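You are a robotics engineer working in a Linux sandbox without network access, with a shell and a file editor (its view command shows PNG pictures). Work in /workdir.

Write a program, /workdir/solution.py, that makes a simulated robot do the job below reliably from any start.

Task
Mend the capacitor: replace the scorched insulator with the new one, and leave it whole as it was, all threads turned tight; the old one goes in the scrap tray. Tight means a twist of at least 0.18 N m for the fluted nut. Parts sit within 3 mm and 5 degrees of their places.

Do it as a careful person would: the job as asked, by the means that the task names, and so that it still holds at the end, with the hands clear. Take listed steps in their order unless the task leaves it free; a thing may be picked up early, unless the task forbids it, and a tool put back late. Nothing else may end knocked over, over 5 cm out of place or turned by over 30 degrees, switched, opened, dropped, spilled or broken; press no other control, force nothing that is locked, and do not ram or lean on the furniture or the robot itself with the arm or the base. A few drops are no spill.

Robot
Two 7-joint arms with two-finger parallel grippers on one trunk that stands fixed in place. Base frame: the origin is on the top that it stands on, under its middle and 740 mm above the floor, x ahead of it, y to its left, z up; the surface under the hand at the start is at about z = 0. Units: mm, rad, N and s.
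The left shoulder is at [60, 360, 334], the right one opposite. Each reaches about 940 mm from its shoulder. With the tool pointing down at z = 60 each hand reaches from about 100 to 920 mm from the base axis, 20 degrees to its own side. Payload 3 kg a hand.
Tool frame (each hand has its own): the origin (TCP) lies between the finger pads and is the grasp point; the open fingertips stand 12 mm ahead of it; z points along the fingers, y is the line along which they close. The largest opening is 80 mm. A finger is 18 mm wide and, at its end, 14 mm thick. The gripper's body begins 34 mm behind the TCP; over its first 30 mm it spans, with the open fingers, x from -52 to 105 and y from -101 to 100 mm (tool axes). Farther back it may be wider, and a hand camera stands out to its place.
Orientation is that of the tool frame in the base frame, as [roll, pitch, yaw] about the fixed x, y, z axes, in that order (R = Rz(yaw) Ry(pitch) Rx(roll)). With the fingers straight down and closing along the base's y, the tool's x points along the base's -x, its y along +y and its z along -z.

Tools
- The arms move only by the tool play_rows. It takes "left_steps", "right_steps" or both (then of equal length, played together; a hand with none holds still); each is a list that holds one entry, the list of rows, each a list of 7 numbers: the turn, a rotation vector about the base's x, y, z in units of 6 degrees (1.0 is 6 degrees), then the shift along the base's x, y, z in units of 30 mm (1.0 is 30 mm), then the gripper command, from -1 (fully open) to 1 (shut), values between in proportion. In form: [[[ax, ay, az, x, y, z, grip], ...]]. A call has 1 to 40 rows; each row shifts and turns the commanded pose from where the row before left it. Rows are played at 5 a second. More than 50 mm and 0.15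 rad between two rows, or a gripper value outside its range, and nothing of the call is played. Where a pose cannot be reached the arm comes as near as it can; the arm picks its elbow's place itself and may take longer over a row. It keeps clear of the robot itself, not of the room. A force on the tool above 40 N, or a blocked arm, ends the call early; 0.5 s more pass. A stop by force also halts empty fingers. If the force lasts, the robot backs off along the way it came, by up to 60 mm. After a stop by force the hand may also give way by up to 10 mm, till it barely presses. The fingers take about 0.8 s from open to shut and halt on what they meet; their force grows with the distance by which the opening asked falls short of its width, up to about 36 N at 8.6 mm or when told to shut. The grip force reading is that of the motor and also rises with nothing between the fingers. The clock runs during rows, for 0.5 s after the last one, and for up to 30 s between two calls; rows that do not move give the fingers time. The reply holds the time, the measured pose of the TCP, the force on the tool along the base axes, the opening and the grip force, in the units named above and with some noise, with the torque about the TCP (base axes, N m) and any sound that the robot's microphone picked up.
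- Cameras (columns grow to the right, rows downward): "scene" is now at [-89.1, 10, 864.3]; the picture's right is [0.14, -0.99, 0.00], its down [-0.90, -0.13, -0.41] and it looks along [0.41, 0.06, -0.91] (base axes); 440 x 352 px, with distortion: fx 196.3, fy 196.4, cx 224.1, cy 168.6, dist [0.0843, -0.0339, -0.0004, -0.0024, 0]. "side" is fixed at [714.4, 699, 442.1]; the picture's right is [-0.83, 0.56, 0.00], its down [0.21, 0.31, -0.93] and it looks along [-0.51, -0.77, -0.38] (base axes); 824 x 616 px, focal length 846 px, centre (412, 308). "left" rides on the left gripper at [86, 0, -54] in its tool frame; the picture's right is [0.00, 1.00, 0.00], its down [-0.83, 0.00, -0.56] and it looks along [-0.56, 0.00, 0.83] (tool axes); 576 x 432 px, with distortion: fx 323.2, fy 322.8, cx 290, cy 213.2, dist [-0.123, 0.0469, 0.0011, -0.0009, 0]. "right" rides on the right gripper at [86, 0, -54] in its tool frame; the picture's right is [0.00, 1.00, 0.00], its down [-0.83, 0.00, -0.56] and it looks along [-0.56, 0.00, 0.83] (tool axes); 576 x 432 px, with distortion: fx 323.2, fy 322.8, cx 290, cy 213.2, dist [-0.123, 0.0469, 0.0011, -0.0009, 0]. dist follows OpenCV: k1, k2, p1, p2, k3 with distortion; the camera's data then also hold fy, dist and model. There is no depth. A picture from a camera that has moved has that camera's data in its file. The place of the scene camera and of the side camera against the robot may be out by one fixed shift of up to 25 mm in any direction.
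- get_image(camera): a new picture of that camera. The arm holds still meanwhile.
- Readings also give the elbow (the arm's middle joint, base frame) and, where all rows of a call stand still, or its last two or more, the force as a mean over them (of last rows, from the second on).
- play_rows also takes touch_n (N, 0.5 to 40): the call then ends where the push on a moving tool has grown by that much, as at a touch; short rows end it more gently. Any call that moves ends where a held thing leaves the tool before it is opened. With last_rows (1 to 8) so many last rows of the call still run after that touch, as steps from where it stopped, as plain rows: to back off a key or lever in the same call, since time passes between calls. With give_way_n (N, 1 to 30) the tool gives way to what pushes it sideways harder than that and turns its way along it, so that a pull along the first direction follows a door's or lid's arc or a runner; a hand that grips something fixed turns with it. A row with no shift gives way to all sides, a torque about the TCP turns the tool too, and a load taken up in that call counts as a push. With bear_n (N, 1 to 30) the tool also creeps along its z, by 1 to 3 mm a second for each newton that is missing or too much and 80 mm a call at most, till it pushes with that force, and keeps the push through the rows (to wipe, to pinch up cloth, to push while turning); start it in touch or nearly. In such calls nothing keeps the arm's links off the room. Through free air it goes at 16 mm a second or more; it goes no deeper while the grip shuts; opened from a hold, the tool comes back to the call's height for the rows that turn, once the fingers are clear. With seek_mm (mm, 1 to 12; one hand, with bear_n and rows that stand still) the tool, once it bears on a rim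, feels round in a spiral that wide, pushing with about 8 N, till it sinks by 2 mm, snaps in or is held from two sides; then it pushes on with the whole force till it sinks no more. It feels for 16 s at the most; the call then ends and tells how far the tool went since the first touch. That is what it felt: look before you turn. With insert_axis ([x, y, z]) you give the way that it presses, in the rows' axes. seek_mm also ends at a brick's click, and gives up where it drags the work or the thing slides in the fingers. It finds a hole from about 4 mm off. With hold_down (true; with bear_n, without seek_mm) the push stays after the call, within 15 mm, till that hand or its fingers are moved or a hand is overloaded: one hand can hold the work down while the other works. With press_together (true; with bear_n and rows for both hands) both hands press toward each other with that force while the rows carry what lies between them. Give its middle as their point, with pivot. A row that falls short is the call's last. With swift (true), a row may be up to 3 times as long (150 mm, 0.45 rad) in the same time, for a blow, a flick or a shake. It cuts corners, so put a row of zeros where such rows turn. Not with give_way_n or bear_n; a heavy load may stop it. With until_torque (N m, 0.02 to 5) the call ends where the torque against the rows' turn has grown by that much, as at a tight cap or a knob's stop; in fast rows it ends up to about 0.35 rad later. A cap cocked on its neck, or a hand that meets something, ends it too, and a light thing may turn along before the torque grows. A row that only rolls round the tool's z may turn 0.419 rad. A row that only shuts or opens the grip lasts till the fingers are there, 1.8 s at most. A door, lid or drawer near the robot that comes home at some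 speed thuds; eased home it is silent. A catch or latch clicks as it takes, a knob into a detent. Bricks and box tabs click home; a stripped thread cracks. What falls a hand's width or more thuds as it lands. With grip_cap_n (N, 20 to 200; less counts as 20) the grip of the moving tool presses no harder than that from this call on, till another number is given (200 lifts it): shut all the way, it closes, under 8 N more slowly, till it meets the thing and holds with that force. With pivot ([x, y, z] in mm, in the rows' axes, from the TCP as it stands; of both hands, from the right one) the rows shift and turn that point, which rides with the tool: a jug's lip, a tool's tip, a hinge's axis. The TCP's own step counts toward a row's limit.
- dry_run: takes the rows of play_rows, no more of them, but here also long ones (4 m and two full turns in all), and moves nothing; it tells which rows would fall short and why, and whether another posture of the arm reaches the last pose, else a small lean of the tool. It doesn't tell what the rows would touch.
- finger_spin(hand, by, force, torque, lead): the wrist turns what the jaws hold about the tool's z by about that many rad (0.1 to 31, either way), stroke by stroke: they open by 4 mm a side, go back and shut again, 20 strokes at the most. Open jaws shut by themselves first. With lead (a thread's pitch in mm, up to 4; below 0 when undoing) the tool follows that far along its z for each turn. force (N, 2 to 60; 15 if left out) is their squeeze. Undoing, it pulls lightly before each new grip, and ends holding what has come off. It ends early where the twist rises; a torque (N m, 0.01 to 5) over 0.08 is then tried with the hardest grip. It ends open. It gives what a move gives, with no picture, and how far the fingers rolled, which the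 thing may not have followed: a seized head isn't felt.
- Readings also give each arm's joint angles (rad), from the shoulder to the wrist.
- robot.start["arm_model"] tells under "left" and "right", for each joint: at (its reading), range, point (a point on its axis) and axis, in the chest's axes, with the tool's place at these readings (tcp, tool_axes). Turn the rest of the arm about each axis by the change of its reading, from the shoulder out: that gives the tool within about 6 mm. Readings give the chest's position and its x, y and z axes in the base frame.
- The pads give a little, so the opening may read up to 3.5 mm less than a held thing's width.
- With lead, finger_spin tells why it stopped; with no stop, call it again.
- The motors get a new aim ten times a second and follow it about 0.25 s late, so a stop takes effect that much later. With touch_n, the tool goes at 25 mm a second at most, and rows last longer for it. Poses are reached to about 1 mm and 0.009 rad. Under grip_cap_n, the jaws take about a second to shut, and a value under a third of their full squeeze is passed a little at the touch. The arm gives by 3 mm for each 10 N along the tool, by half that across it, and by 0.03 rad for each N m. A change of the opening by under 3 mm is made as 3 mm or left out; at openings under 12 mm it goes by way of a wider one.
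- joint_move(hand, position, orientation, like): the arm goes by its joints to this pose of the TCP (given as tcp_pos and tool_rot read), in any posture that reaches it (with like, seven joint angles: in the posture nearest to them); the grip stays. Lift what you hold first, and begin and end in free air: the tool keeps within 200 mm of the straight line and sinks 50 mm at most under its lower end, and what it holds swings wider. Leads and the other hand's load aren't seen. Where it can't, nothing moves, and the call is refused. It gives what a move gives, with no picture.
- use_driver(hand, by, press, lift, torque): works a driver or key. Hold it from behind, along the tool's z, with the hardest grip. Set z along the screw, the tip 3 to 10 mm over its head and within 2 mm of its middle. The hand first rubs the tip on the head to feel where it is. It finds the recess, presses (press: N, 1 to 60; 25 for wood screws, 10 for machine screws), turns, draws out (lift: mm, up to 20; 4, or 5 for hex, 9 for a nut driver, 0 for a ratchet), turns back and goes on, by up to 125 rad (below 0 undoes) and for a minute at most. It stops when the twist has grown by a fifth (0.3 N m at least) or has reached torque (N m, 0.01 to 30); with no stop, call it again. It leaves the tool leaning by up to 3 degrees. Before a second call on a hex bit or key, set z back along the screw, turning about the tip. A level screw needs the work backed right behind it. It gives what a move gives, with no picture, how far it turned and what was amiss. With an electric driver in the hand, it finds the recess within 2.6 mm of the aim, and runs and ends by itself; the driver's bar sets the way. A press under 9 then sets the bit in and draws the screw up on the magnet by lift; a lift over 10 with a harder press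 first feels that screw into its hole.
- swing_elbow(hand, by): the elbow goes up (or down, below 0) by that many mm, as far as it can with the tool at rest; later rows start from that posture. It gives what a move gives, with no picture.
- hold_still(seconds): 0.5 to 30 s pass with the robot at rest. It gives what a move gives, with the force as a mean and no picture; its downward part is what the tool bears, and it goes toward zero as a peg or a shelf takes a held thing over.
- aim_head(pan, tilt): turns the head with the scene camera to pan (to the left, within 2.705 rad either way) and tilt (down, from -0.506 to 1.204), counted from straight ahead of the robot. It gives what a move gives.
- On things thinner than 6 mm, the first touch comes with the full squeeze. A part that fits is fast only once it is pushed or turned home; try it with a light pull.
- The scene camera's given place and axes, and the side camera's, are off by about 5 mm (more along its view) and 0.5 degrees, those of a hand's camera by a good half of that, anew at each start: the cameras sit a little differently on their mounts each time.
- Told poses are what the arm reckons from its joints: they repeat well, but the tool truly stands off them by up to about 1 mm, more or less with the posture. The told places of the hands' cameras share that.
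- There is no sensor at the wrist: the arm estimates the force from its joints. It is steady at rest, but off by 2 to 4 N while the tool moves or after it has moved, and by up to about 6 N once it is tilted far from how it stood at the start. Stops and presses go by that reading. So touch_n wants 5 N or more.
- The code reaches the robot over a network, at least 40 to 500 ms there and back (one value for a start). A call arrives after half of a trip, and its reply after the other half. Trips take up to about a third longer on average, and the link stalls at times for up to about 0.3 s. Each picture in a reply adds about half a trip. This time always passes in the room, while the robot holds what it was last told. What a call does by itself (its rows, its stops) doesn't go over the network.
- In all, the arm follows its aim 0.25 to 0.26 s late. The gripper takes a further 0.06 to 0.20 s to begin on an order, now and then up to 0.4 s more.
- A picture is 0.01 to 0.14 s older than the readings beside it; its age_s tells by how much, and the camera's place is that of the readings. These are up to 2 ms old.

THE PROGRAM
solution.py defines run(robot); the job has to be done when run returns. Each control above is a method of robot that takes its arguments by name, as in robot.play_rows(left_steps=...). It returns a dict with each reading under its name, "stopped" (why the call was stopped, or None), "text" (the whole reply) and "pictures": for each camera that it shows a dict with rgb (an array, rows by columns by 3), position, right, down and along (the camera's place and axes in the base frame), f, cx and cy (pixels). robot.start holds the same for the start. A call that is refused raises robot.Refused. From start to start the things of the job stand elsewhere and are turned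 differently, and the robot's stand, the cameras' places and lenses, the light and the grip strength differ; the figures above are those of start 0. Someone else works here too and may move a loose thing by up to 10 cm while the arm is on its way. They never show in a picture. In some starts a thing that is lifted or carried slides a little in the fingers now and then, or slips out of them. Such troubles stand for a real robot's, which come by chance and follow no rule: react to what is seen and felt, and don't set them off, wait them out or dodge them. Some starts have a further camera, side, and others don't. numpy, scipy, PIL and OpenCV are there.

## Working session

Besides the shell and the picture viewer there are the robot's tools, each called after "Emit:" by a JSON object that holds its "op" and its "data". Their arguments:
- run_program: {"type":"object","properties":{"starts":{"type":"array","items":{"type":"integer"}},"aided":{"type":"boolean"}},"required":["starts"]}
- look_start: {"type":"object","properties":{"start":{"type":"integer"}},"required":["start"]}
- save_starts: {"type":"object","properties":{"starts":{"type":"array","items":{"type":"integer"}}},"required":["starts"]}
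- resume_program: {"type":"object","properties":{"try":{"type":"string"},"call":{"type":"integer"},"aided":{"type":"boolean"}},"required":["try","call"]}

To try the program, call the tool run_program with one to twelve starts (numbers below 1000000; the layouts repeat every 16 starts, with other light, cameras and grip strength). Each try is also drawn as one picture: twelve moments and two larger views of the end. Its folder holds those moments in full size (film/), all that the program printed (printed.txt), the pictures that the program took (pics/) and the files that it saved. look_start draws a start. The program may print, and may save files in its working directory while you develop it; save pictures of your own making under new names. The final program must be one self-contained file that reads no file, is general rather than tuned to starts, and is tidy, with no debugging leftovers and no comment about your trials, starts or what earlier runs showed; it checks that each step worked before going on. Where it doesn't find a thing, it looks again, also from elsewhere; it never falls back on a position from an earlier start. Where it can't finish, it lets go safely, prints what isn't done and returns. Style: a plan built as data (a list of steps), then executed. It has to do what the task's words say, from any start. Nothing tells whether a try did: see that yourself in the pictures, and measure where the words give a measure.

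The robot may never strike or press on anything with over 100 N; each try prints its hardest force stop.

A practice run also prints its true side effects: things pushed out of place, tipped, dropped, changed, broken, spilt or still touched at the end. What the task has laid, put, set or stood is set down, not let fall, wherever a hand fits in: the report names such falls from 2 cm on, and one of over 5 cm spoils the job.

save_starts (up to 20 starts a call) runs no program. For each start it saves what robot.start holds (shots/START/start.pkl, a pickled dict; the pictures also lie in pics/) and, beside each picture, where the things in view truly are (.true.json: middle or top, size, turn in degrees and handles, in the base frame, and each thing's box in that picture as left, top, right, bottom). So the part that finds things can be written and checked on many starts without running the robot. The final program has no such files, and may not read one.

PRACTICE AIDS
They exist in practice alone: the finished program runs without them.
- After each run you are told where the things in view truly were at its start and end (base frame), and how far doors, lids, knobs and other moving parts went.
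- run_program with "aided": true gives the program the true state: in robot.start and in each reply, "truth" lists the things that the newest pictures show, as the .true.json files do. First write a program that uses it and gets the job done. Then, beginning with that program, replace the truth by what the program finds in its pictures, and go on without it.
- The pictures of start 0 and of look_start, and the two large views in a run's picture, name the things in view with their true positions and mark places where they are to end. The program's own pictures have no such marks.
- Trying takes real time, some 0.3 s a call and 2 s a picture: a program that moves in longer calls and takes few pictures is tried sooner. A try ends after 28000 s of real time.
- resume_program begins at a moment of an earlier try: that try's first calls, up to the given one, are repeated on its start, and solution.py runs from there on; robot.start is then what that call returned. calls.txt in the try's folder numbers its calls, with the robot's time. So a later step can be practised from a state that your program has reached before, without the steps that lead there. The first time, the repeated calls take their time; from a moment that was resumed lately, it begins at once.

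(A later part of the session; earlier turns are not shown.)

Emit:
{"op": "run_program", "data": {"starts": [32,33,34,35,36,37,39,40,41,42,45,46], "aided": true}}

```text
start 32: the program ran to its end; ended at 672 s after 482 calls; force stops 0; side effects: none; picture: runs/029_start32/film.png
truly, at the start (base frame, mm): capacitor chassis middle [302.0, 158.0, 46.0], turned -61.0 degrees; stand-off middle [278.0, 202.0, 28.0], turned -61.0 degrees; stand-off middle [326.0, 114.0, 28.0], turned -61.0 degrees; new insulator middle [202.0, -71.0, 25.0], turned -80.0 degrees; terminal plate middle [302.0, 158.0, 72.0], turned -61.0 degrees; clamp bridge middle [302.0, 158.0, 64.0], turned -61.0 degrees; fluted nut middle [278.0, 202.0, 76.0], turned -61.0 degrees; fluted nut middle [326.0, 114.0, 76.0], turned -61.0 degrees; scorched insulator middle [302.0, 158.0, 50.0], turned -61.0 degrees; scrap top [357.0, -118.0, 4.0], turned -91.0 degrees; leaflet middle [570.0, 94.0, 133.0], turned -85.0 degrees; scrap tray middle [357.0, -118.0, 18.0], turned -91.0 degrees; spares carton middle [650.0, 650.0, 85.0], turned -93.0 degrees; plate rest middle [240.0, 400.0, 11.0], turned -90.0 degrees
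truly, at the end (base frame, mm): capacitor chassis middle [302.0, 157.0, 46.0], turned -62.0 degrees; stand-off middle [278.0, 202.0, 28.0], turned -62.0 degrees; stand-off middle [325.0, 113.0, 28.0], turned -63.0 degrees; lower plate middle [302.0, 158.0, 45.0], turned -62.0 degrees; new insulator middle [244.0, 113.0, 11.0], turned -62.0 degrees; terminal plate middle [165.0, 149.0, 19.0], turned 100.0 degrees; clamp bridge middle [503.0, -270.0, 5.0], turned -56.0 degrees; fluted nut middle [259.0, -10.0, 7.0], turned 9.0 degrees; fluted nut middle [356.0, 268.0, 7.0], turned 120.0 degrees; scorched insulator middle [357.0, -115.0, 7.0], turned -90.0 degrees; scrap top [357.0, -118.0, 4.0], turned -91.0 degrees; insulator rest middle [202.0, -71.0, 11.0], turned -80.0 degrees; scrap tray middle [357.0, -118.0, 18.0], turned -91.0 degrees; plate rest middle [240.0, 400.0, 11.0], turned -90.0 degrees; leaflet middle [570.0, 94.0, 133.0], turned -85.0 degrees
take off second nut: the second nut slipped out of the fingers
take off clamp bridge: the clamp bridge slipped out of the fingers
take off terminal plate: the terminal plate slipped out of the fingers
put on new insulator: the new insulator slipped out of the fingers
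put on new insulator: the hand has no way to grip the new insulator
put on new insulator: the hand has no way to grip the new insulator
put on new insulator: the hand has no way to grip the new insulator
put on new insulator: the hand has no way to grip the new insulator
put on new insulator: the hand has no way to grip the new insulator
put on new insulator: the hand has no way to grip the new insulator
put on new insulator: the hand has no way to grip the new insulator
Not done: put on new insulator; put on terminal plate; put on clamp bridge; put on first nut; screw tight first nut; put on second nut; screw tight second nut; put back capacitor; inspect capacitor; withdraw
calls 474 clock 672 real 880

start 33: the program ran to its end; ended at 1012 s after 720 calls; force stops 0; side effects: none; picture: runs/029_start33/film.png
truly, at the start (base frame, mm): capacitor chassis middle [161.0, 142.0, 46.0], turned -156.0 degrees; stand-off middle [207.0, 162.0, 28.0], turned -156.0 degrees; stand-off middle [116.0, 121.0, 28.0], turned -156.0 degrees; new insulator middle [238.0, -97.0, 25.0], turned -111.0 degrees; terminal plate middle [161.0, 142.0, 72.0], turned -156.0 degrees; clamp bridge middle [161.0, 142.0, 64.0], turned -156.0 degrees; fluted nut middle [207.0, 162.0, 76.0], turned -156.0 degrees; fluted nut middle [116.0, 121.0, 76.0], turned -156.0 degrees; scorched insulator middle [161.0, 142.0, 50.0], turned -156.0 degrees; scrap top [400.0, -182.0, 4.0], turned -93.0 degrees; leaflet middle [584.0, 117.0, 133.0], turned -92.0 degrees; spares carton middle [650.0, 600.0, 85.0], turned -93.0 degrees; scrap tray middle [400.0, -182.0, 18.0], turned -93.0 degrees; plate rest middle [240.0, 350.0, 11.0], turned -90.0 degrees
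truly, at the end (base frame, mm): 
put on first nut: the first nut slipped out of the fingers
put on first nut: the first nut slipped out of the fingers
put on first nut: the first nut slipped out of the fingers
put on first nut: the first nut was not where the pictures had shown it
put on first nut: the first nut did not find the studs
screw tight first nut: the jaws did not shut on the first nut
screw tight first nut: the first nut is not to be seen between the fingers
screw tight first nut: the first nut is not to be seen between the fingers
screw tight first nut: the first nut is not to be seen between the fingers
screw tight first nut: the first nut is not to be seen between the fingers
screw tight first nut: the first nut is not to be seen between the fingers
screw tight first nut: the first nut is not to be seen between the fingers
screw tight first nut: the first nut is not to be seen between the fingers
Not done: screw tight first nut; put on second nut; screw tight second nut; put back capacitor; inspect capacitor; withdraw
calls 714 clock 1012 real 1261

start 34: the program ran to its end; ended at 378 s after 283 calls; force stops 0; side effects: none; picture: runs/029_start34/film.png
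truly, at the start (base frame, mm): capacitor chassis middle [275.0, 159.0, 46.0], turned -32.0 degrees; stand-off middle [232.0, 185.0, 28.0], turned -32.0 degrees; stand-off middle [317.0, 133.0, 28.0], turned -32.0 degrees; lower plate middle [275.0, 159.0, 45.0], turned -32.0 degrees; new insulator middle [133.0, -87.0, 25.0], turned -75.0 degrees; terminal plate middle [275.0, 159.0, 72.0], turned -32.0 degrees; clamp bridge middle [275.0, 159.0, 64.0], turned -32.0 degrees; fluted nut middle [232.0, 185.0, 76.0], turned -32.0 degrees; fluted nut middle [317.0, 133.0, 76.0], turned -32.0 degrees; scorched insulator middle [275.0, 159.0, 50.0], turned -32.0 degrees; scrap top [314.0, -101.0, 4.0], turned -113.0 degrees; leaflet middle [585.0, 149.0, 133.0], turned -103.0 degrees; spares carton middle [650.0, 650.0, 85.0], turned -93.0 degrees; scrap tray middle [314.0, -101.0, 18.0], turned -113.0 degrees; plate rest middle [240.0, 400.0, 11.0], turned -90.0 degrees
truly, at the end (base frame, mm): capacitor chassis middle [274.0, 158.0, 46.0], turned -31.0 degrees; stand-off middle [232.0, 184.0, 28.0], turned -31.0 degrees; stand-off middle [317.0, 132.0, 28.0], turned -31.0 degrees; lower plate middle [274.0, 158.0, 45.0], turned -31.0 degrees; new insulator middle [133.0, -87.0, 25.0], turned -75.0 degrees; terminal plate middle [274.0, 158.0, 72.0], turned -31.0 degrees; clamp bridge middle [215.0, 70.0, 5.0], turned -25.0 degrees; fluted nut middle [128.0, 108.0, 7.0], turned -112.0 degrees; fluted nut middle [57.0, 136.0, 7.0], turned 71.0 degrees; scorched insulator middle [274.0, 158.0, 51.0], turned -31.0 degrees; scrap top [314.0, -101.0, 4.0], turned -113.0 degrees; insulator rest middle [133.0, -87.0, 11.0], turned -75.0 degrees; scrap tray middle [314.0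, -101.0, 18.0], turned -113.0 degrees
take off clamp bridge: the clamp bridge slipped out of the fingers
take off clamp bridge: the hand has no way to grip the clamp bridge
take off clamp bridge: the hand has no way to grip the clamp bridge
take off clamp bridge: the hand has no way to grip the clamp bridge
take off clamp bridge: the hand has no way to grip the clamp bridge
take off clamp bridge: the hand has no way to grip the clamp bridge
take off clamp bridge: the hand has no way to grip the clamp bridge
take off clamp bridge: the hand has no way to grip the clamp bridge
Not done: take off clamp bridge; take off terminal plate; scrap scorched insulator; put on new insulator; put on terminal plate; put on clamp bridge; put on first nut; screw tight first nut; put on second nut; screw tight second nut; put back capacitor; inspect capacitor; withdraw
calls 281 clock 378 real 633

start 35: the program ran to its end; ended at 528 s after 411 calls; force stops 0; side effects: none; picture: runs/029_start35/film.png
truly, at the start (base frame, mm): capacitor chassis middle [182.0, 147.0, 46.0], turned -83.0 degrees; stand-off middle [176.0, 196.0, 28.0], turned -83.0 degrees; stand-off middle [188.0, 97.0, 28.0], turned -83.0 degrees; new insulator middle [192.0, -78.0, 25.0], turned -68.0 degrees; terminal plate middle [182.0, 147.0, 72.0], turned -83.0 degrees; clamp bridge middle [182.0, 147.0, 64.0], turned -83.0 degrees; fluted nut middle [176.0, 196.0, 76.0], turned -83.0 degrees; fluted nut middle [188.0, 97.0, 76.0], turned -83.0 degrees; scorched insulator middle [182.0, 147.0, 50.0], turned -83.0 degrees; scrap top [366.0, -123.0, 4.0], turned -87.0 degrees; leaflet middle [466.0, 252.0, 133.0], turned -80.0 degrees; spares carton middle [650.0, 650.0, 85.0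], turned -93.0 degrees; scrap tray middle [366.0, -123.0, 18.0], turned -87.0 degrees; plate rest middle [240.0, 400.0, 11.0], turned -90.0 degrees
truly, at the end (base frame, mm): capacitor chassis middle [209.0, 145.0, 46.0], turned -82.0 degrees; stand-off middle [202.0, 195.0, 28.0], turned -82.0 degrees; stand-off middle [217.0, 96.0, 28.0], turned -82.0 degrees; lower plate middle [209.0, 145.0, 45.0], turned -82.0 degrees; new insulator middle [108.0, 106.0, 3.0], turned -84.0 degrees; terminal plate middle [488.0, -128.0, 19.0], turned -84.0 degrees; clamp bridge middle [57.0, 173.0, 5.0], turned -89.0 degrees; fluted nut middle [272.0, -56.0, 7.0], turned -28.0 degrees; fluted nut middle [560.0, -104.0, 7.0], turned -8.0 degrees; scorched insulator middle [365.0, -122.0, 7.0], turned -88.0 degrees; scrap top [366.0, -123.0, 4.0], turned -87.0 degrees; insulator rest middle [192.0, -78.0, 11.0], turned -68.0 degrees; plate rest middle [240.0, 400.0, 11.0], turned -90.0 degrees; leaflet middle [466.0, 252.0, 133.0], turned -80.0 degrees
put on new insulator: the new insulator slipped out of the fingers
put on new insulator: the hand has no way to grip the new insulator
put on new insulator: the hand has no way to grip the new insulator
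put on new insulator: the hand has no way to grip the new insulator
put on new insulator: the hand has no way to grip the new insulator
put on new insulator: the hand has no way to grip the new insulator
put on new insulator: the hand has no way to grip the new insulator
put on new insulator: the hand has no way to grip the new insulator
Not done: put on new insulator; put on terminal plate; put on clamp bridge; put on first nut; screw tight first nut; put on second nut; screw tight second nut; put back capacitor; inspect capacitor; withdraw
calls 409 clock 528 real 757

start 36: the program ran to its end; ended at 393 s after 271 calls; force stops 0; side effects: none; picture: runs/029_start36/film.png
truly, at the start (base frame, mm): capacitor chassis middle [276.0, 180.0, 46.0], turned -72.0 degrees; stand-off middle [260.0, 228.0, 28.0], turned -72.0 degrees; stand-off middle [291.0, 133.0, 28.0], turned -72.0 degrees; lower plate middle [276.0, 180.0, 45.0], turned -72.0 degrees; new insulator middle [243.0, -64.0, 25.0], turned -107.0 degrees; terminal plate middle [276.0, 180.0, 72.0], turned -72.0 degrees; clamp bridge middle [276.0, 180.0, 64.0], turned -72.0 degrees; fluted nut middle [260.0, 228.0, 76.0], turned -72.0 degrees; fluted nut middle [291.0, 133.0, 76.0], turned -72.0 degrees; scorched insulator middle [276.0, 180.0, 50.0], turned -72.0 degrees; scrap top [430.0, -145.0, 4.0], turned -82.0 degrees; leaflet middle [545.0, 242.0, 133.0], turned -79.0 degrees; spares carton middle [650.0, 650.0, 85.0], turned -93.0 degrees; scrap tray middle [430.0, -145.0, 18.0], turned -82.0 degrees; plate rest middle [240.0, 400.0, 11.0], turned -90.0 degrees; insulator rest middle [243.0, -64.0, 11.0], turned -107.0 degrees
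truly, at the end (base frame, mm): capacitor chassis middle [276.0, 180.0, 46.0], turned -72.0 degrees; stand-off middle [260.0, 228.0, 28.0], turned -72.0 degrees; stand-off middle [291.0, 133.0, 28.0], turned -72.0 degrees; lower plate middle [275.0, 180.0, 45.0], turned -72.0 degrees; new insulator middle [243.0, -64.0, 25.0], turned -107.0 degrees; terminal plate middle [275.0, 180.0, 72.0], turned -72.0 degrees; clamp bridge middle [275.0, 180.0, 64.0], turned -72.0 degrees; fluted nut middle [337.0, 93.0, 21.0], turned 18.0 degrees; fluted nut middle [291.0, 133.0, 76.0], turned -71.0 degrees; scorched insulator middle [275.0, 180.0, 50.0], turned -72.0 degrees; scrap top [430.0, -145.0, 4.0], turned -82.0 degrees; leaflet middle [545.0, 242.0, 133.0], turned -79.0 degrees; insulator rest middle [243.0, -64.0, 11.0], turned -107.0 degrees; scrap tray middle [430.0, -145.0, 18.0], turned -82.0 degrees
take off first nut: the first nut slipped out of the fingers
take off first nut: the first nut slipped out of the fingers
take off first nut: the fingers met something on their way round the first nut
take off first nut: the fingers met something on their way round the first nut
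take off first nut: the fingers met something on their way round the first nut
take off first nut: the fingers met something on their way round the first nut
take off first nut: the fingers met something on their way round the first nut
take off first nut: the fingers met something on their way round the first nut
Not done: take off first nut; take off second nut; take off clamp bridge; take off terminal plate; scrap scorched insulator; put on new insulator; put on terminal plate; put on clamp bridge; put on first nut; screw tight first nut; put on second nut; screw tight second nut; put back capacitor; inspect capacitor; withdraw
calls 267 clock 392 real 464

start 37: the program ran to its end; ended at 371 s after 259 calls; force stops 0; side effects: none; picture: runs/029_start37/film.png
truly, at the start (base frame, mm): capacitor chassis middle [191.0, 124.0, 46.0], turned -88.0 degrees; stand-off middle [189.0, 173.0, 28.0], turned -88.0 degrees; stand-off middle [192.0, 74.0, 28.0], turned -88.0 degrees; new insulator middle [250.0, -95.0, 25.0], turned -102.0 degrees; terminal plate middle [191.0, 124.0, 72.0], turned -88.0 degrees; clamp bridge middle [191.0, 124.0, 64.0], turned -88.0 degrees; fluted nut middle [189.0, 173.0, 76.0], turned -88.0 degrees; fluted nut middle [192.0, 74.0, 76.0], turned -88.0 degrees; scorched insulator middle [191.0, 124.0, 50.0], turned -88.0 degrees; scrap top [475.0, -114.0, 4.0], turned -93.0 degrees; leaflet middle [447.0, 254.0, 133.0], turned -88.0 degrees; scrap tray middle [475.0, -114.0, 18.0], turned -93.0 degrees; insulator rest middle [250.0, -95.0, 11.0], turned -102.0 degrees; spares carton middle [650.0, 650.0, 85.0], turned -93.0 degrees
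truly, at the end (base frame, mm): capacitor chassis middle [191.0, 123.0, 46.0], turned -88.0 degrees; stand-off middle [189.0, 173.0, 28.0], turned -88.0 degrees; stand-off middle [192.0, 73.0, 28.0], turned -88.0 degrees; lower plate middle [191.0, 123.0, 45.0], turned -88.0 degrees; new insulator middle [250.0, -95.0, 25.0], turned -102.0 degrees; terminal plate middle [191.0, 123.0, 72.0], turned -88.0 degrees; clamp bridge middle [191.0, 123.0, 64.0], turned -88.0 degrees; fluted nut middle [165.0, -42.0, 7.0], turned -106.0 degrees; fluted nut middle [147.0, 100.0, 21.0], turned -60.0 degrees; scorched insulator middle [191.0, 123.0, 51.0], turned -88.0 degrees; scrap top [475.0, -114.0, 4.0], turned -93.0 degrees; insulator rest middle [250.0, -95.0, 11.0], turned -102.0 degrees; leaflet middle [447.0, 254.0, 133.0], turned -88.0 degrees; plate rest middle [240.0, 400.0, 11.0], turned -90.0 degrees
take off second nut: the second nut slipped out of the fingers
take off second nut: the hand has no way to grip the second nut
take off second nut: the hand has no way to grip the second nut
take off second nut: the hand has no way to grip the second nut
take off second nut: the hand has no way to grip the second nut
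take off second nut: the hand has no way to grip the second nut
take off second nut: the hand has no way to grip the second nut
take off second nut: the hand has no way to grip the second nut
Not done: take off second nut; take off clamp bridge; take off terminal plate; scrap scorched insulator; put on new insulator; put on terminal plate; put on clamp bridge; put on first nut; screw tight first nut; put on second nut; screw tight second nut; put back capacitor; inspect capacitor; withdraw
calls 257 clock 371 real 617

start 39: the program ran to its end; ended at 1240 s after 745 calls; force stops 0; side effects: none; picture: runs/029_start39/film.png
truly, at the start (base frame, mm): capacitor chassis middle [173.0, 149.0, 46.0], turned -78.0 degrees; stand-off middle [162.0, 198.0, 28.0], turned -78.0 degrees; stand-off middle [183.0, 100.0, 28.0], turned -78.0 degrees; new insulator middle [344.0, -193.0, 25.0], turned -62.0 degrees; terminal plate middle [173.0, 149.0, 72.0], turned -78.0 degrees; clamp bridge middle [173.0, 149.0, 64.0], turned -78.0 degrees; fluted nut middle [162.0, 198.0, 76.0], turned -78.0 degrees; fluted nut middle [183.0, 100.0, 76.0], turned -78.0 degrees; scorched insulator middle [173.0, 149.0, 50.0], turned -78.0 degrees; scrap top [359.0, 50.0, 4.0], turned -86.0 degrees; leaflet middle [574.0, 105.0, 133.0], turned -95.0 degrees; spares carton middle [650.0, 600.0, 85.0], turned -93.0 degrees; scrap tray middle [359.0, 50.0, 18.0], turned -86.0 degrees; plate rest middle [240.0, 350.0, 11.0], turned -90.0 degrees; insulator rest middle [344.0, -193.0, 11.0], turned -62.0 degrees
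truly, at the end (base frame, mm): capacitor chassis middle [190.0, 126.0, 46.0], turned -78.0 degrees; stand-off middle [180.0, 175.0, 28.0], turned -78.0 degrees; stand-off middle [201.0, 78.0, 28.0], turned -78.0 degrees; lower plate middle [190.0, 126.0, 45.0], turned -78.0 degrees; new insulator middle [392.0, -157.0, 3.0], turned -55.0 degrees; terminal plate middle [344.0, 280.0, 19.0], turned -69.0 degrees; clamp bridge middle [247.0, -69.0, 5.0], turned -100.0 degrees; fluted nut middle [272.0, 233.0, 7.0], turned -32.0 degrees; fluted nut middle [128.0, -44.0, 7.0], turned -21.0 degrees; scorched insulator middle [360.0, 54.0, 7.0], turned -85.0 degrees; scrap top [360.0, 51.0, 4.0], turned -85.0 degrees; insulator rest middle [343.0, -193.0, 11.0], turned -62.0 degrees; scrap tray middle [360.0, 51.0, 18.0], turned -85.0 degrees; leaflet middle [574.0, 105.0, 133.0], turned -95.0 degrees
take off clamp bridge: the clamp bridge slipped out of the fingers
take off clamp bridge: the clamp bridge slipped out of the fingers
take off terminal plate: the terminal plate slipped out of the fingers
take off terminal plate: the terminal plate slipped out of the fingers
take off terminal plate: the terminal plate slipped out of the fingers
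take off terminal plate: the terminal plate slipped out of the fingers
take off terminal plate: the terminal plate slipped out of the fingers
scrap scorched insulator: the scorched insulator slipped out of the fingers
put on new insulator: the new insulator slipped out of the fingers
put on new insulator: the fingers met something on their way round the new insulator
put on new insulator: the fingers met something on their way round the new insulator
put on new insulator: the fingers met something on their way round the new insulator
put on new insulator: the fingers met something on their way round the new insulator
put on new insulator: the fingers met something on their way round the new insulator
put on new insulator: the fingers met something on their way round the new insulator
put on new insulator: the fingers met something on their way round the new insulator
Not done: put on new insulator; put on terminal plate; put on clamp bridge; put on first nut; screw tight first nut; put on second nut; screw tight second nut; put back capacitor; inspect capacitor; withdraw
calls 727 clock 1240 real 1338

start 40: the program ran to its end; ended at 297 s after 217 calls; force stops 0; side effects: none; picture: runs/029_start40/film.png
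truly, at the start (base frame, mm): capacitor chassis middle [283.0, 87.0, 46.0], turned -67.0 degrees; stand-off middle [264.0, 133.0, 28.0], turned -67.0 degrees; stand-off middle [302.0, 41.0, 28.0], turned -67.0 degrees; lower plate middle [283.0, 87.0, 45.0], turned -67.0 degrees; new insulator middle [110.0, -142.0, 25.0], turned -111.0 degrees; terminal plate middle [283.0, 87.0, 72.0], turned -67.0 degrees; clamp bridge middle [283.0, 87.0, 64.0], turned -67.0 degrees; fluted nut middle [264.0, 133.0, 76.0], turned -67.0 degrees; fluted nut middle [302.0, 41.0, 76.0], turned -67.0 degrees; scorched insulator middle [283.0, 87.0, 50.0], turned -67.0 degrees; scrap top [397.0, -231.0, 4.0], turned -109.0 degrees; leaflet middle [531.0, 149.0, 133.0], turned -91.0 degrees; scrap tray middle [397.0, -231.0, 18.0], turned -109.0 degrees; spares carton middle [650.0, 550.0, 85.0], turned -93.0 degrees; plate rest middle [240.0, 300.0, 11.0], turned -90.0 degrees
truly, at the end (base frame, mm): capacitor chassis middle [282.0, 86.0, 46.0], turned -67.0 degrees; stand-off middle [263.0, 132.0, 28.0], turned -67.0 degrees; stand-off middle [302.0, 40.0, 28.0], turned -67.0 degrees; lower plate middle [282.0, 86.0, 45.0], turned -67.0 degrees; new insulator middle [110.0, -142.0, 25.0], turned -111.0 degrees; terminal plate middle [282.0, 86.0, 72.0], turned -67.0 degrees; clamp bridge middle [282.0, 86.0, 64.0], turned -67.0 degrees; fluted nut middle [245.0, 65.0, 21.0], turned -37.0 degrees; fluted nut middle [302.0, 40.0, 76.0], turned -67.0 degrees; scorched insulator middle [282.0, 86.0, 50.0], turned -67.0 degrees; scrap top [397.0, -231.0, 4.0], turned -109.0 degrees; insulator rest middle [110.0, -142.0, 11.0], turned -111.0 degrees; plate rest middle [240.0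, 300.0, 11.0], turned -90.0 degrees; leaflet middle [531.0, 149.0, 133.0], turned -91.0 degrees
take off first nut: the first nut slipped out of the fingers
take off first nut: the fingers met something on their way round the first nut
take off first nut: the hand has no way to grip the first nut
take off first nut: the hand has no way to grip the first nut
take off first nut: the fingers met something on their way round the first nut
take off first nut: the fingers met something on their way round the first nut
take off first nut: the hand has no way to grip the first nut
take off first nut: the hand has no way to grip the first nut
Not done: take off first nut; take off second nut; take off clamp bridge; take off terminal plate; scrap scorched insulator; put on new insulator; put on terminal plate; put on clamp bridge; put on first nut; screw tight first nut; put on second nut; screw tight second nut; put back capacitor; inspect capacitor; withdraw
calls 215 clock 297 real 418

start 41: the program ran to its end; ended at 614 s after 359 calls; force stops 0; side effects: hc burnt was dropped, not set down; picture: runs/029_start41/film.png
truly, at the start (base frame, mm): capacitor chassis middle [148.0, 126.0, 46.0], turned -75.0 degrees; stand-off middle [136.0, 175.0, 28.0], turned -75.0 degrees; stand-off middle [161.0, 78.0, 28.0], turned -75.0 degrees; lower plate middle [148.0, 126.0, 45.0], turned -75.0 degrees; new insulator middle [251.0, -116.0, 25.0], turned -92.0 degrees; terminal plate middle [148.0, 126.0, 72.0], turned -75.0 degrees; clamp bridge middle [148.0, 126.0, 64.0], turned -75.0 degrees; fluted nut middle [136.0, 175.0, 76.0], turned -75.0 degrees; fluted nut middle [161.0, 78.0, 76.0], turned -75.0 degrees; scorched insulator middle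 [148.0, 126.0, 50.0], turned -75.0 degrees; leaflet middle [551.0, 228.0, 133.0], turned -92.0 degrees; scrap tray middle [396.0, -150.0, 18.0], turned -105.0 degrees; spares carton middle [650.0, 650.0, 85.0], turned -93.0 degrees; plate rest middle [240.0, 400.0, 11.0], turned -90.0 degrees
truly, at the end (base frame, mm): capacitor chassis middle [147.0, 106.0, 46.0], turned -75.0 degrees; stand-off middle [135.0, 154.0, 28.0], turned -75.0 degrees; stand-off middle [160.0, 57.0, 28.0], turned -75.0 degrees; lower plate middle [147.0, 106.0, 45.0], turned -75.0 degrees; new insulator middle [305.0, -117.0, 3.0], turned -99.0 degrees; terminal plate middle [297.0, 148.0, 19.0], turned -70.0 degrees; clamp bridge middle [297.0, 280.0, 5.0], turned 3.0 degrees; fluted nut middle [308.0, 4.0, 7.0], turned -2.0 degrees; fluted nut middle [249.0, 87.0, 7.0], turned -13.0 degrees; scorched insulator middle [341.0, -133.0, 27.0], turned -101.0 degrees; scrap top [404.0, -152.0, 4.0], turned -105.0 degrees; insulator rest middle [251.0, -116.0, 11.0], turned -92.0 degrees; scrap tray middle [404.0, -152.0, 18.0], turned -105.0 degrees
scrap scorched insulator: the scorched insulator slipped out of the fingers
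scrap scorched insulator: the hand has no way to grip the scorched insulator
scrap scorched insulator: the hand has no way to grip the scorched insulator
scrap scorched insulator: the hand has no way to grip the scorched insulator
scrap scorched insulator: the hand has no way to grip the scorched insulator
scrap scorched insulator: the hand has no way to grip the scorched insulator
scrap scorched insulator: the hand has no way to grip the scorched insulator
scrap scorched insulator: the hand has no way to grip the scorched insulator
Not done: scrap scorched insulator; put on new insulator; put on terminal plate; put on clamp bridge; put on first nut; screw tight first nut; put on second nut; screw tight second nut; put back capacitor; inspect capacitor; withdraw
calls 357 clock 614 real 829

start 42: the program ran to its end; ended at 572 s after 394 calls; force stops 0; side effects: hc burnt was dropped, not set down; picture: runs/029_start42/film.png
truly, at the start (base frame, mm): capacitor chassis middle [225.0, 221.0, 46.0], turned -90.0 degrees; stand-off middle [225.0, 271.0, 28.0], turned -90.0 degrees; stand-off middle [224.0, 171.0, 28.0], turned -90.0 degrees; lower plate middle [225.0, 221.0, 45.0], turned -90.0 degrees; new insulator middle [125.0, -9.0, 25.0], turned -82.0 degrees; terminal plate middle [225.0, 221.0, 72.0], turned -90.0 degrees; clamp bridge middle [225.0, 221.0, 64.0], turned -90.0 degrees; fluted nut middle [225.0, 271.0, 76.0], turned -90.0 degrees; fluted nut middle [224.0, 171.0, 76.0], turned -90.0 degrees; scorched insulator middle [225.0, 221.0, 50.0], turned -90.0 degrees; scrap top [386.0, 3.0, 4.0], turned -95.0 degrees; plate rest middle [240.0, 500.0, 11.0], turned -90.0 degrees; leaflet middle [569.0, 210.0, 133.0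], turned -92.0 degrees; scrap tray middle [386.0, 3.0, 18.0], turned -95.0 degrees; spares carton middle [650.0, 750.0, 85.0], turned -93.0 degrees
truly, at the end (base frame, mm): capacitor chassis middle [252.0, 212.0, 46.0], turned -90.0 degrees; stand-off middle [252.0, 262.0, 28.0], turned -90.0 degrees; stand-off middle [252.0, 162.0, 28.0], turned -90.0 degrees; lower plate middle [253.0, 212.0, 45.0], turned -90.0 degrees; new insulator middle [125.0, -9.0, 25.0], turned -82.0 degrees; terminal plate middle [259.0, -8.0, 19.0], turned -98.0 degrees; clamp bridge middle [91.0, 172.0, 5.0], turned -116.0 degrees; fluted nut middle [431.0, 215.0, 7.0], turned 48.0 degrees; fluted nut middle [187.0, 39.0, 7.0], turned -35.0 degrees; scorched insulator middle [332.0, 192.0, 11.0], turned -95.0 degrees; scrap top [396.0, 0.0, 4.0], turned -99.0 degrees; leaflet middle [569.0, 210.0, 133.0], turned -92.0 degrees; scrap tray middle [396.0, 0.0, 18.0], turned -99.0 degrees; insulator rest middle [125.0, -9.0, 11.0], turned -82.0 degrees; plate rest middle [240.0, 500.0, 11.0], turned -90.0 degrees
take off first nut: the first nut slipped out of the fingers
scrap scorched insulator: the scorched insulator slipped out of the fingers
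scrap scorched insulator: the hand has no way to grip the scorched insulator
scrap scorched insulator: the hand has no way to grip the scorched insulator
scrap scorched insulator: the hand has no way to grip the scorched insulator
scrap scorched insulator: the hand has no way to grip the scorched insulator
scrap scorched insulator: the hand has no way to grip the scorched insulator
scrap scorched insulator: the hand has no way to grip the scorched insulator
scrap scorched insulator: the hand has no way to grip the scorched insulator
Not done: scrap scorched insulator; put on new insulator; put on terminal plate; put on clamp bridge; put on first nut; screw tight first nut; put on second nut; screw tight second nut; put back capacitor; inspect capacitor; withdraw
calls 390 clock 572 real 810

start 45: the program ran to its end; ended at 693 s after 484 calls; force stops 0; side effects: none; picture: runs/029_start45/film.png
truly, at the start (base frame, mm): capacitor chassis middle [300.0, 152.0, 46.0], turned -109.0 degrees; stand-off middle [316.0, 199.0, 28.0], turned -109.0 degrees; stand-off middle [283.0, 105.0, 28.0], turned -109.0 degrees; lower plate middle [300.0, 152.0, 45.0], turned -109.0 degrees; new insulator middle [235.0, -82.0, 25.0], turned -90.0 degrees; terminal plate middle [300.0, 152.0, 72.0], turned -109.0 degrees; clamp bridge middle [300.0, 152.0, 64.0], turned -109.0 degrees; fluted nut middle [316.0, 199.0, 76.0], turned -109.0 degrees; fluted nut middle [283.0, 105.0, 76.0], turned -109.0 degrees; scorched insulator middle [300.0, 152.0, 50.0], turned -109.0 degrees; scrap top [383.0, -166.0, 4.0], turned -104.0 degrees; leaflet middle [578.0, 207.0, 133.0], turned -95.0 degrees; spares carton middle [650.0, 650.0, 85.0], turned -93.0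 degrees; plate rest middle [240.0, 400.0, 11.0], turned -90.0 degrees; scrap tray middle [383.0, -166.0, 18.0], turned -104.0 degrees
truly, at the end (base frame, mm): capacitor chassis middle [300.0, 152.0, 46.0], turned -109.0 degrees; stand-off middle [316.0, 199.0, 28.0], turned -109.0 degrees; stand-off middle [283.0, 105.0, 28.0], turned -109.0 degrees; lower plate middle [300.0, 152.0, 45.0], turned -109.0 degrees; new insulator middle [235.0, -82.0, 25.0], turned -90.0 degrees; terminal plate middle [300.0, 152.0, 72.0], turned -109.0 degrees; clamp bridge middle [396.0, -121.0, 9.0], turned -88.0 degrees; fluted nut middle [308.0, -57.0, 7.0], turned -42.0 degrees; fluted nut middle [321.0, 316.0, 7.0], turned 17.0 degrees; scorched insulator middle [300.0, 152.0, 51.0], turned -109.0 degrees; scrap top [383.0, -166.0, 4.0], turned -104.0 degrees; leaflet middle [578.0, 207.0, 133.0], turned -95.0 degrees; insulator rest middle [235.0, -82.0, 11.0], turned -90.0 degrees; plate rest middle [240.0, 400.0, 11.0], turned -90.0 degrees; scrap tray middle [383.0, -166.0, 18.0], turned -104.0 degrees
take off clamp bridge: the clamp bridge slipped out of the fingers
take off clamp bridge: the clamp bridge slipped out of the fingers
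take off clamp bridge: not found: clamp bridge
take off clamp bridge: the hand has no way to grip the clamp bridge
take off clamp bridge: the hand has no way to grip the clamp bridge
take off clamp bridge: the hand has no way to grip the clamp bridge
take off clamp bridge: the hand has no way to grip the clamp bridge
take off clamp bridge: the hand has no way to grip the clamp bridge
Not done: take off clamp bridge; take off terminal plate; scrap scorched insulator; put on new insulator; put on terminal plate; put on clamp bridge; put on first nut; screw tight first nut; put on second nut; screw tight second nut; put back capacitor; inspect capacitor; withdraw
calls 480 clock 693 real 945

start 46: the program ran to its end; ended at 640 s after 397 calls; force stops 0; side effects: none; picture: runs/029_start46/film.png
truly, at the start (base frame, mm): capacitor chassis middle [280.0, 273.0, 46.0], turned -148.0 degrees; stand-off middle [323.0, 299.0, 28.0], turned -148.0 degrees; stand-off middle [238.0, 247.0, 28.0], turned -148.0 degrees; lower plate middle [280.0, 273.0, 45.0], turned -148.0 degrees; new insulator middle [228.0, -48.0, 25.0], turned -86.0 degrees; terminal plate middle [280.0, 273.0, 72.0], turned -148.0 degrees; clamp bridge middle [280.0, 273.0, 64.0], turned -148.0 degrees; fluted nut middle [323.0, 299.0, 76.0], turned -148.0 degrees; fluted nut middle [238.0, 247.0, 76.0], turned -148.0 degrees; scorched insulator middle [280.0, 273.0, 50.0], turned -148.0 degrees; scrap top [374.0, -69.0, 4.0], turned -89.0 degrees; leaflet middle [562.0, 250.0, 133.0], turned -92.0 degrees; scrap tray middle [374.0, -69.0, 18.0], turned -89.0 degrees; plate rest middle [240.0, 500.0, 11.0], turned -90.0 degrees; spares carton middle [650.0, 750.0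, 85.0], turned -93.0 degrees; insulator rest middle [228.0, -48.0, 11.0], turned -86.0 degrees
truly, at the end (base frame, mm): capacitor chassis middle [285.0, 272.0, 46.0], turned -149.0 degrees; stand-off middle [328.0, 298.0, 28.0], turned -149.0 degrees; stand-off middle [243.0, 246.0, 28.0], turned -149.0 degrees; lower plate middle [285.0, 272.0, 45.0], turned -149.0 degrees; new insulator middle [228.0, -48.0, 25.0], turned -86.0 degrees; terminal plate middle [285.0, 272.0, 72.0], turned -149.0 degrees; clamp bridge middle [279.0, 183.0, 14.0], turned -151.0 degrees; fluted nut middle [333.0, 185.0, 7.0], turned -166.0 degrees; fluted nut middle [56.0, 136.0, 7.0], turned -57.0 degrees; scorched insulator middle [285.0, 272.0, 51.0], turned -149.0 degrees; scrap top [374.0, -69.0, 4.0], turned -89.0 degrees; insulator rest middle [228.0, -48.0, 11.0], turned -86.0 degrees; leaflet middle [562.0, 250.0, 133.0], turned -92.0 degrees; plate rest middle [240.0, 500.0, 11.0], turned -90.0 degrees; scrap tray middle [374.0, -69.0, 18.0], turned -89.0 degrees
take off clamp bridge: the clamp bridge slipped out of the fingers
take off clamp bridge: the clamp bridge slipped out of the fingers
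take off clamp bridge: not found: clamp bridge
take off clamp bridge: not found: clamp bridge
take off clamp bridge: the hand has no way to grip the clamp bridge
take off clamp bridge: the hand has no way to grip the clamp bridge
take off clamp bridge: the hand has no way to grip the clamp bridge
take off clamp bridge: the hand has no way to grip the clamp bridge
Not done: take off clamp bridge; take off terminal plate; scrap scorched insulator; put on new insulator; put on terminal plate; put on clamp bridge; put on first nut; screw tight first nut; put on second nut; screw tight second nut; put back capacitor; inspect capacitor; withdraw
calls 395 clock 640 real 878
```

```bash
cd /workdir; ls; wc -l src/*.py; ls runs | tail -20
```

```text
build.py
dev
pics
runs
shots
solution.py
src
start0
  568 src/a_vision.py
  325 src/b_arm.py
  341 src/c_bench.py
  298 src/d_handling.py
  246 src/e_job.py
 1778 total
028_start21
028_start22
028_start23
028_start24
028_start26
028_start27
028_start28
028_start31
029_start32
029_start33
029_start34
029_start35
029_start36
029_start37
029_start39
029_start40
029_start41
029_start42
029_start45
029_start46
```

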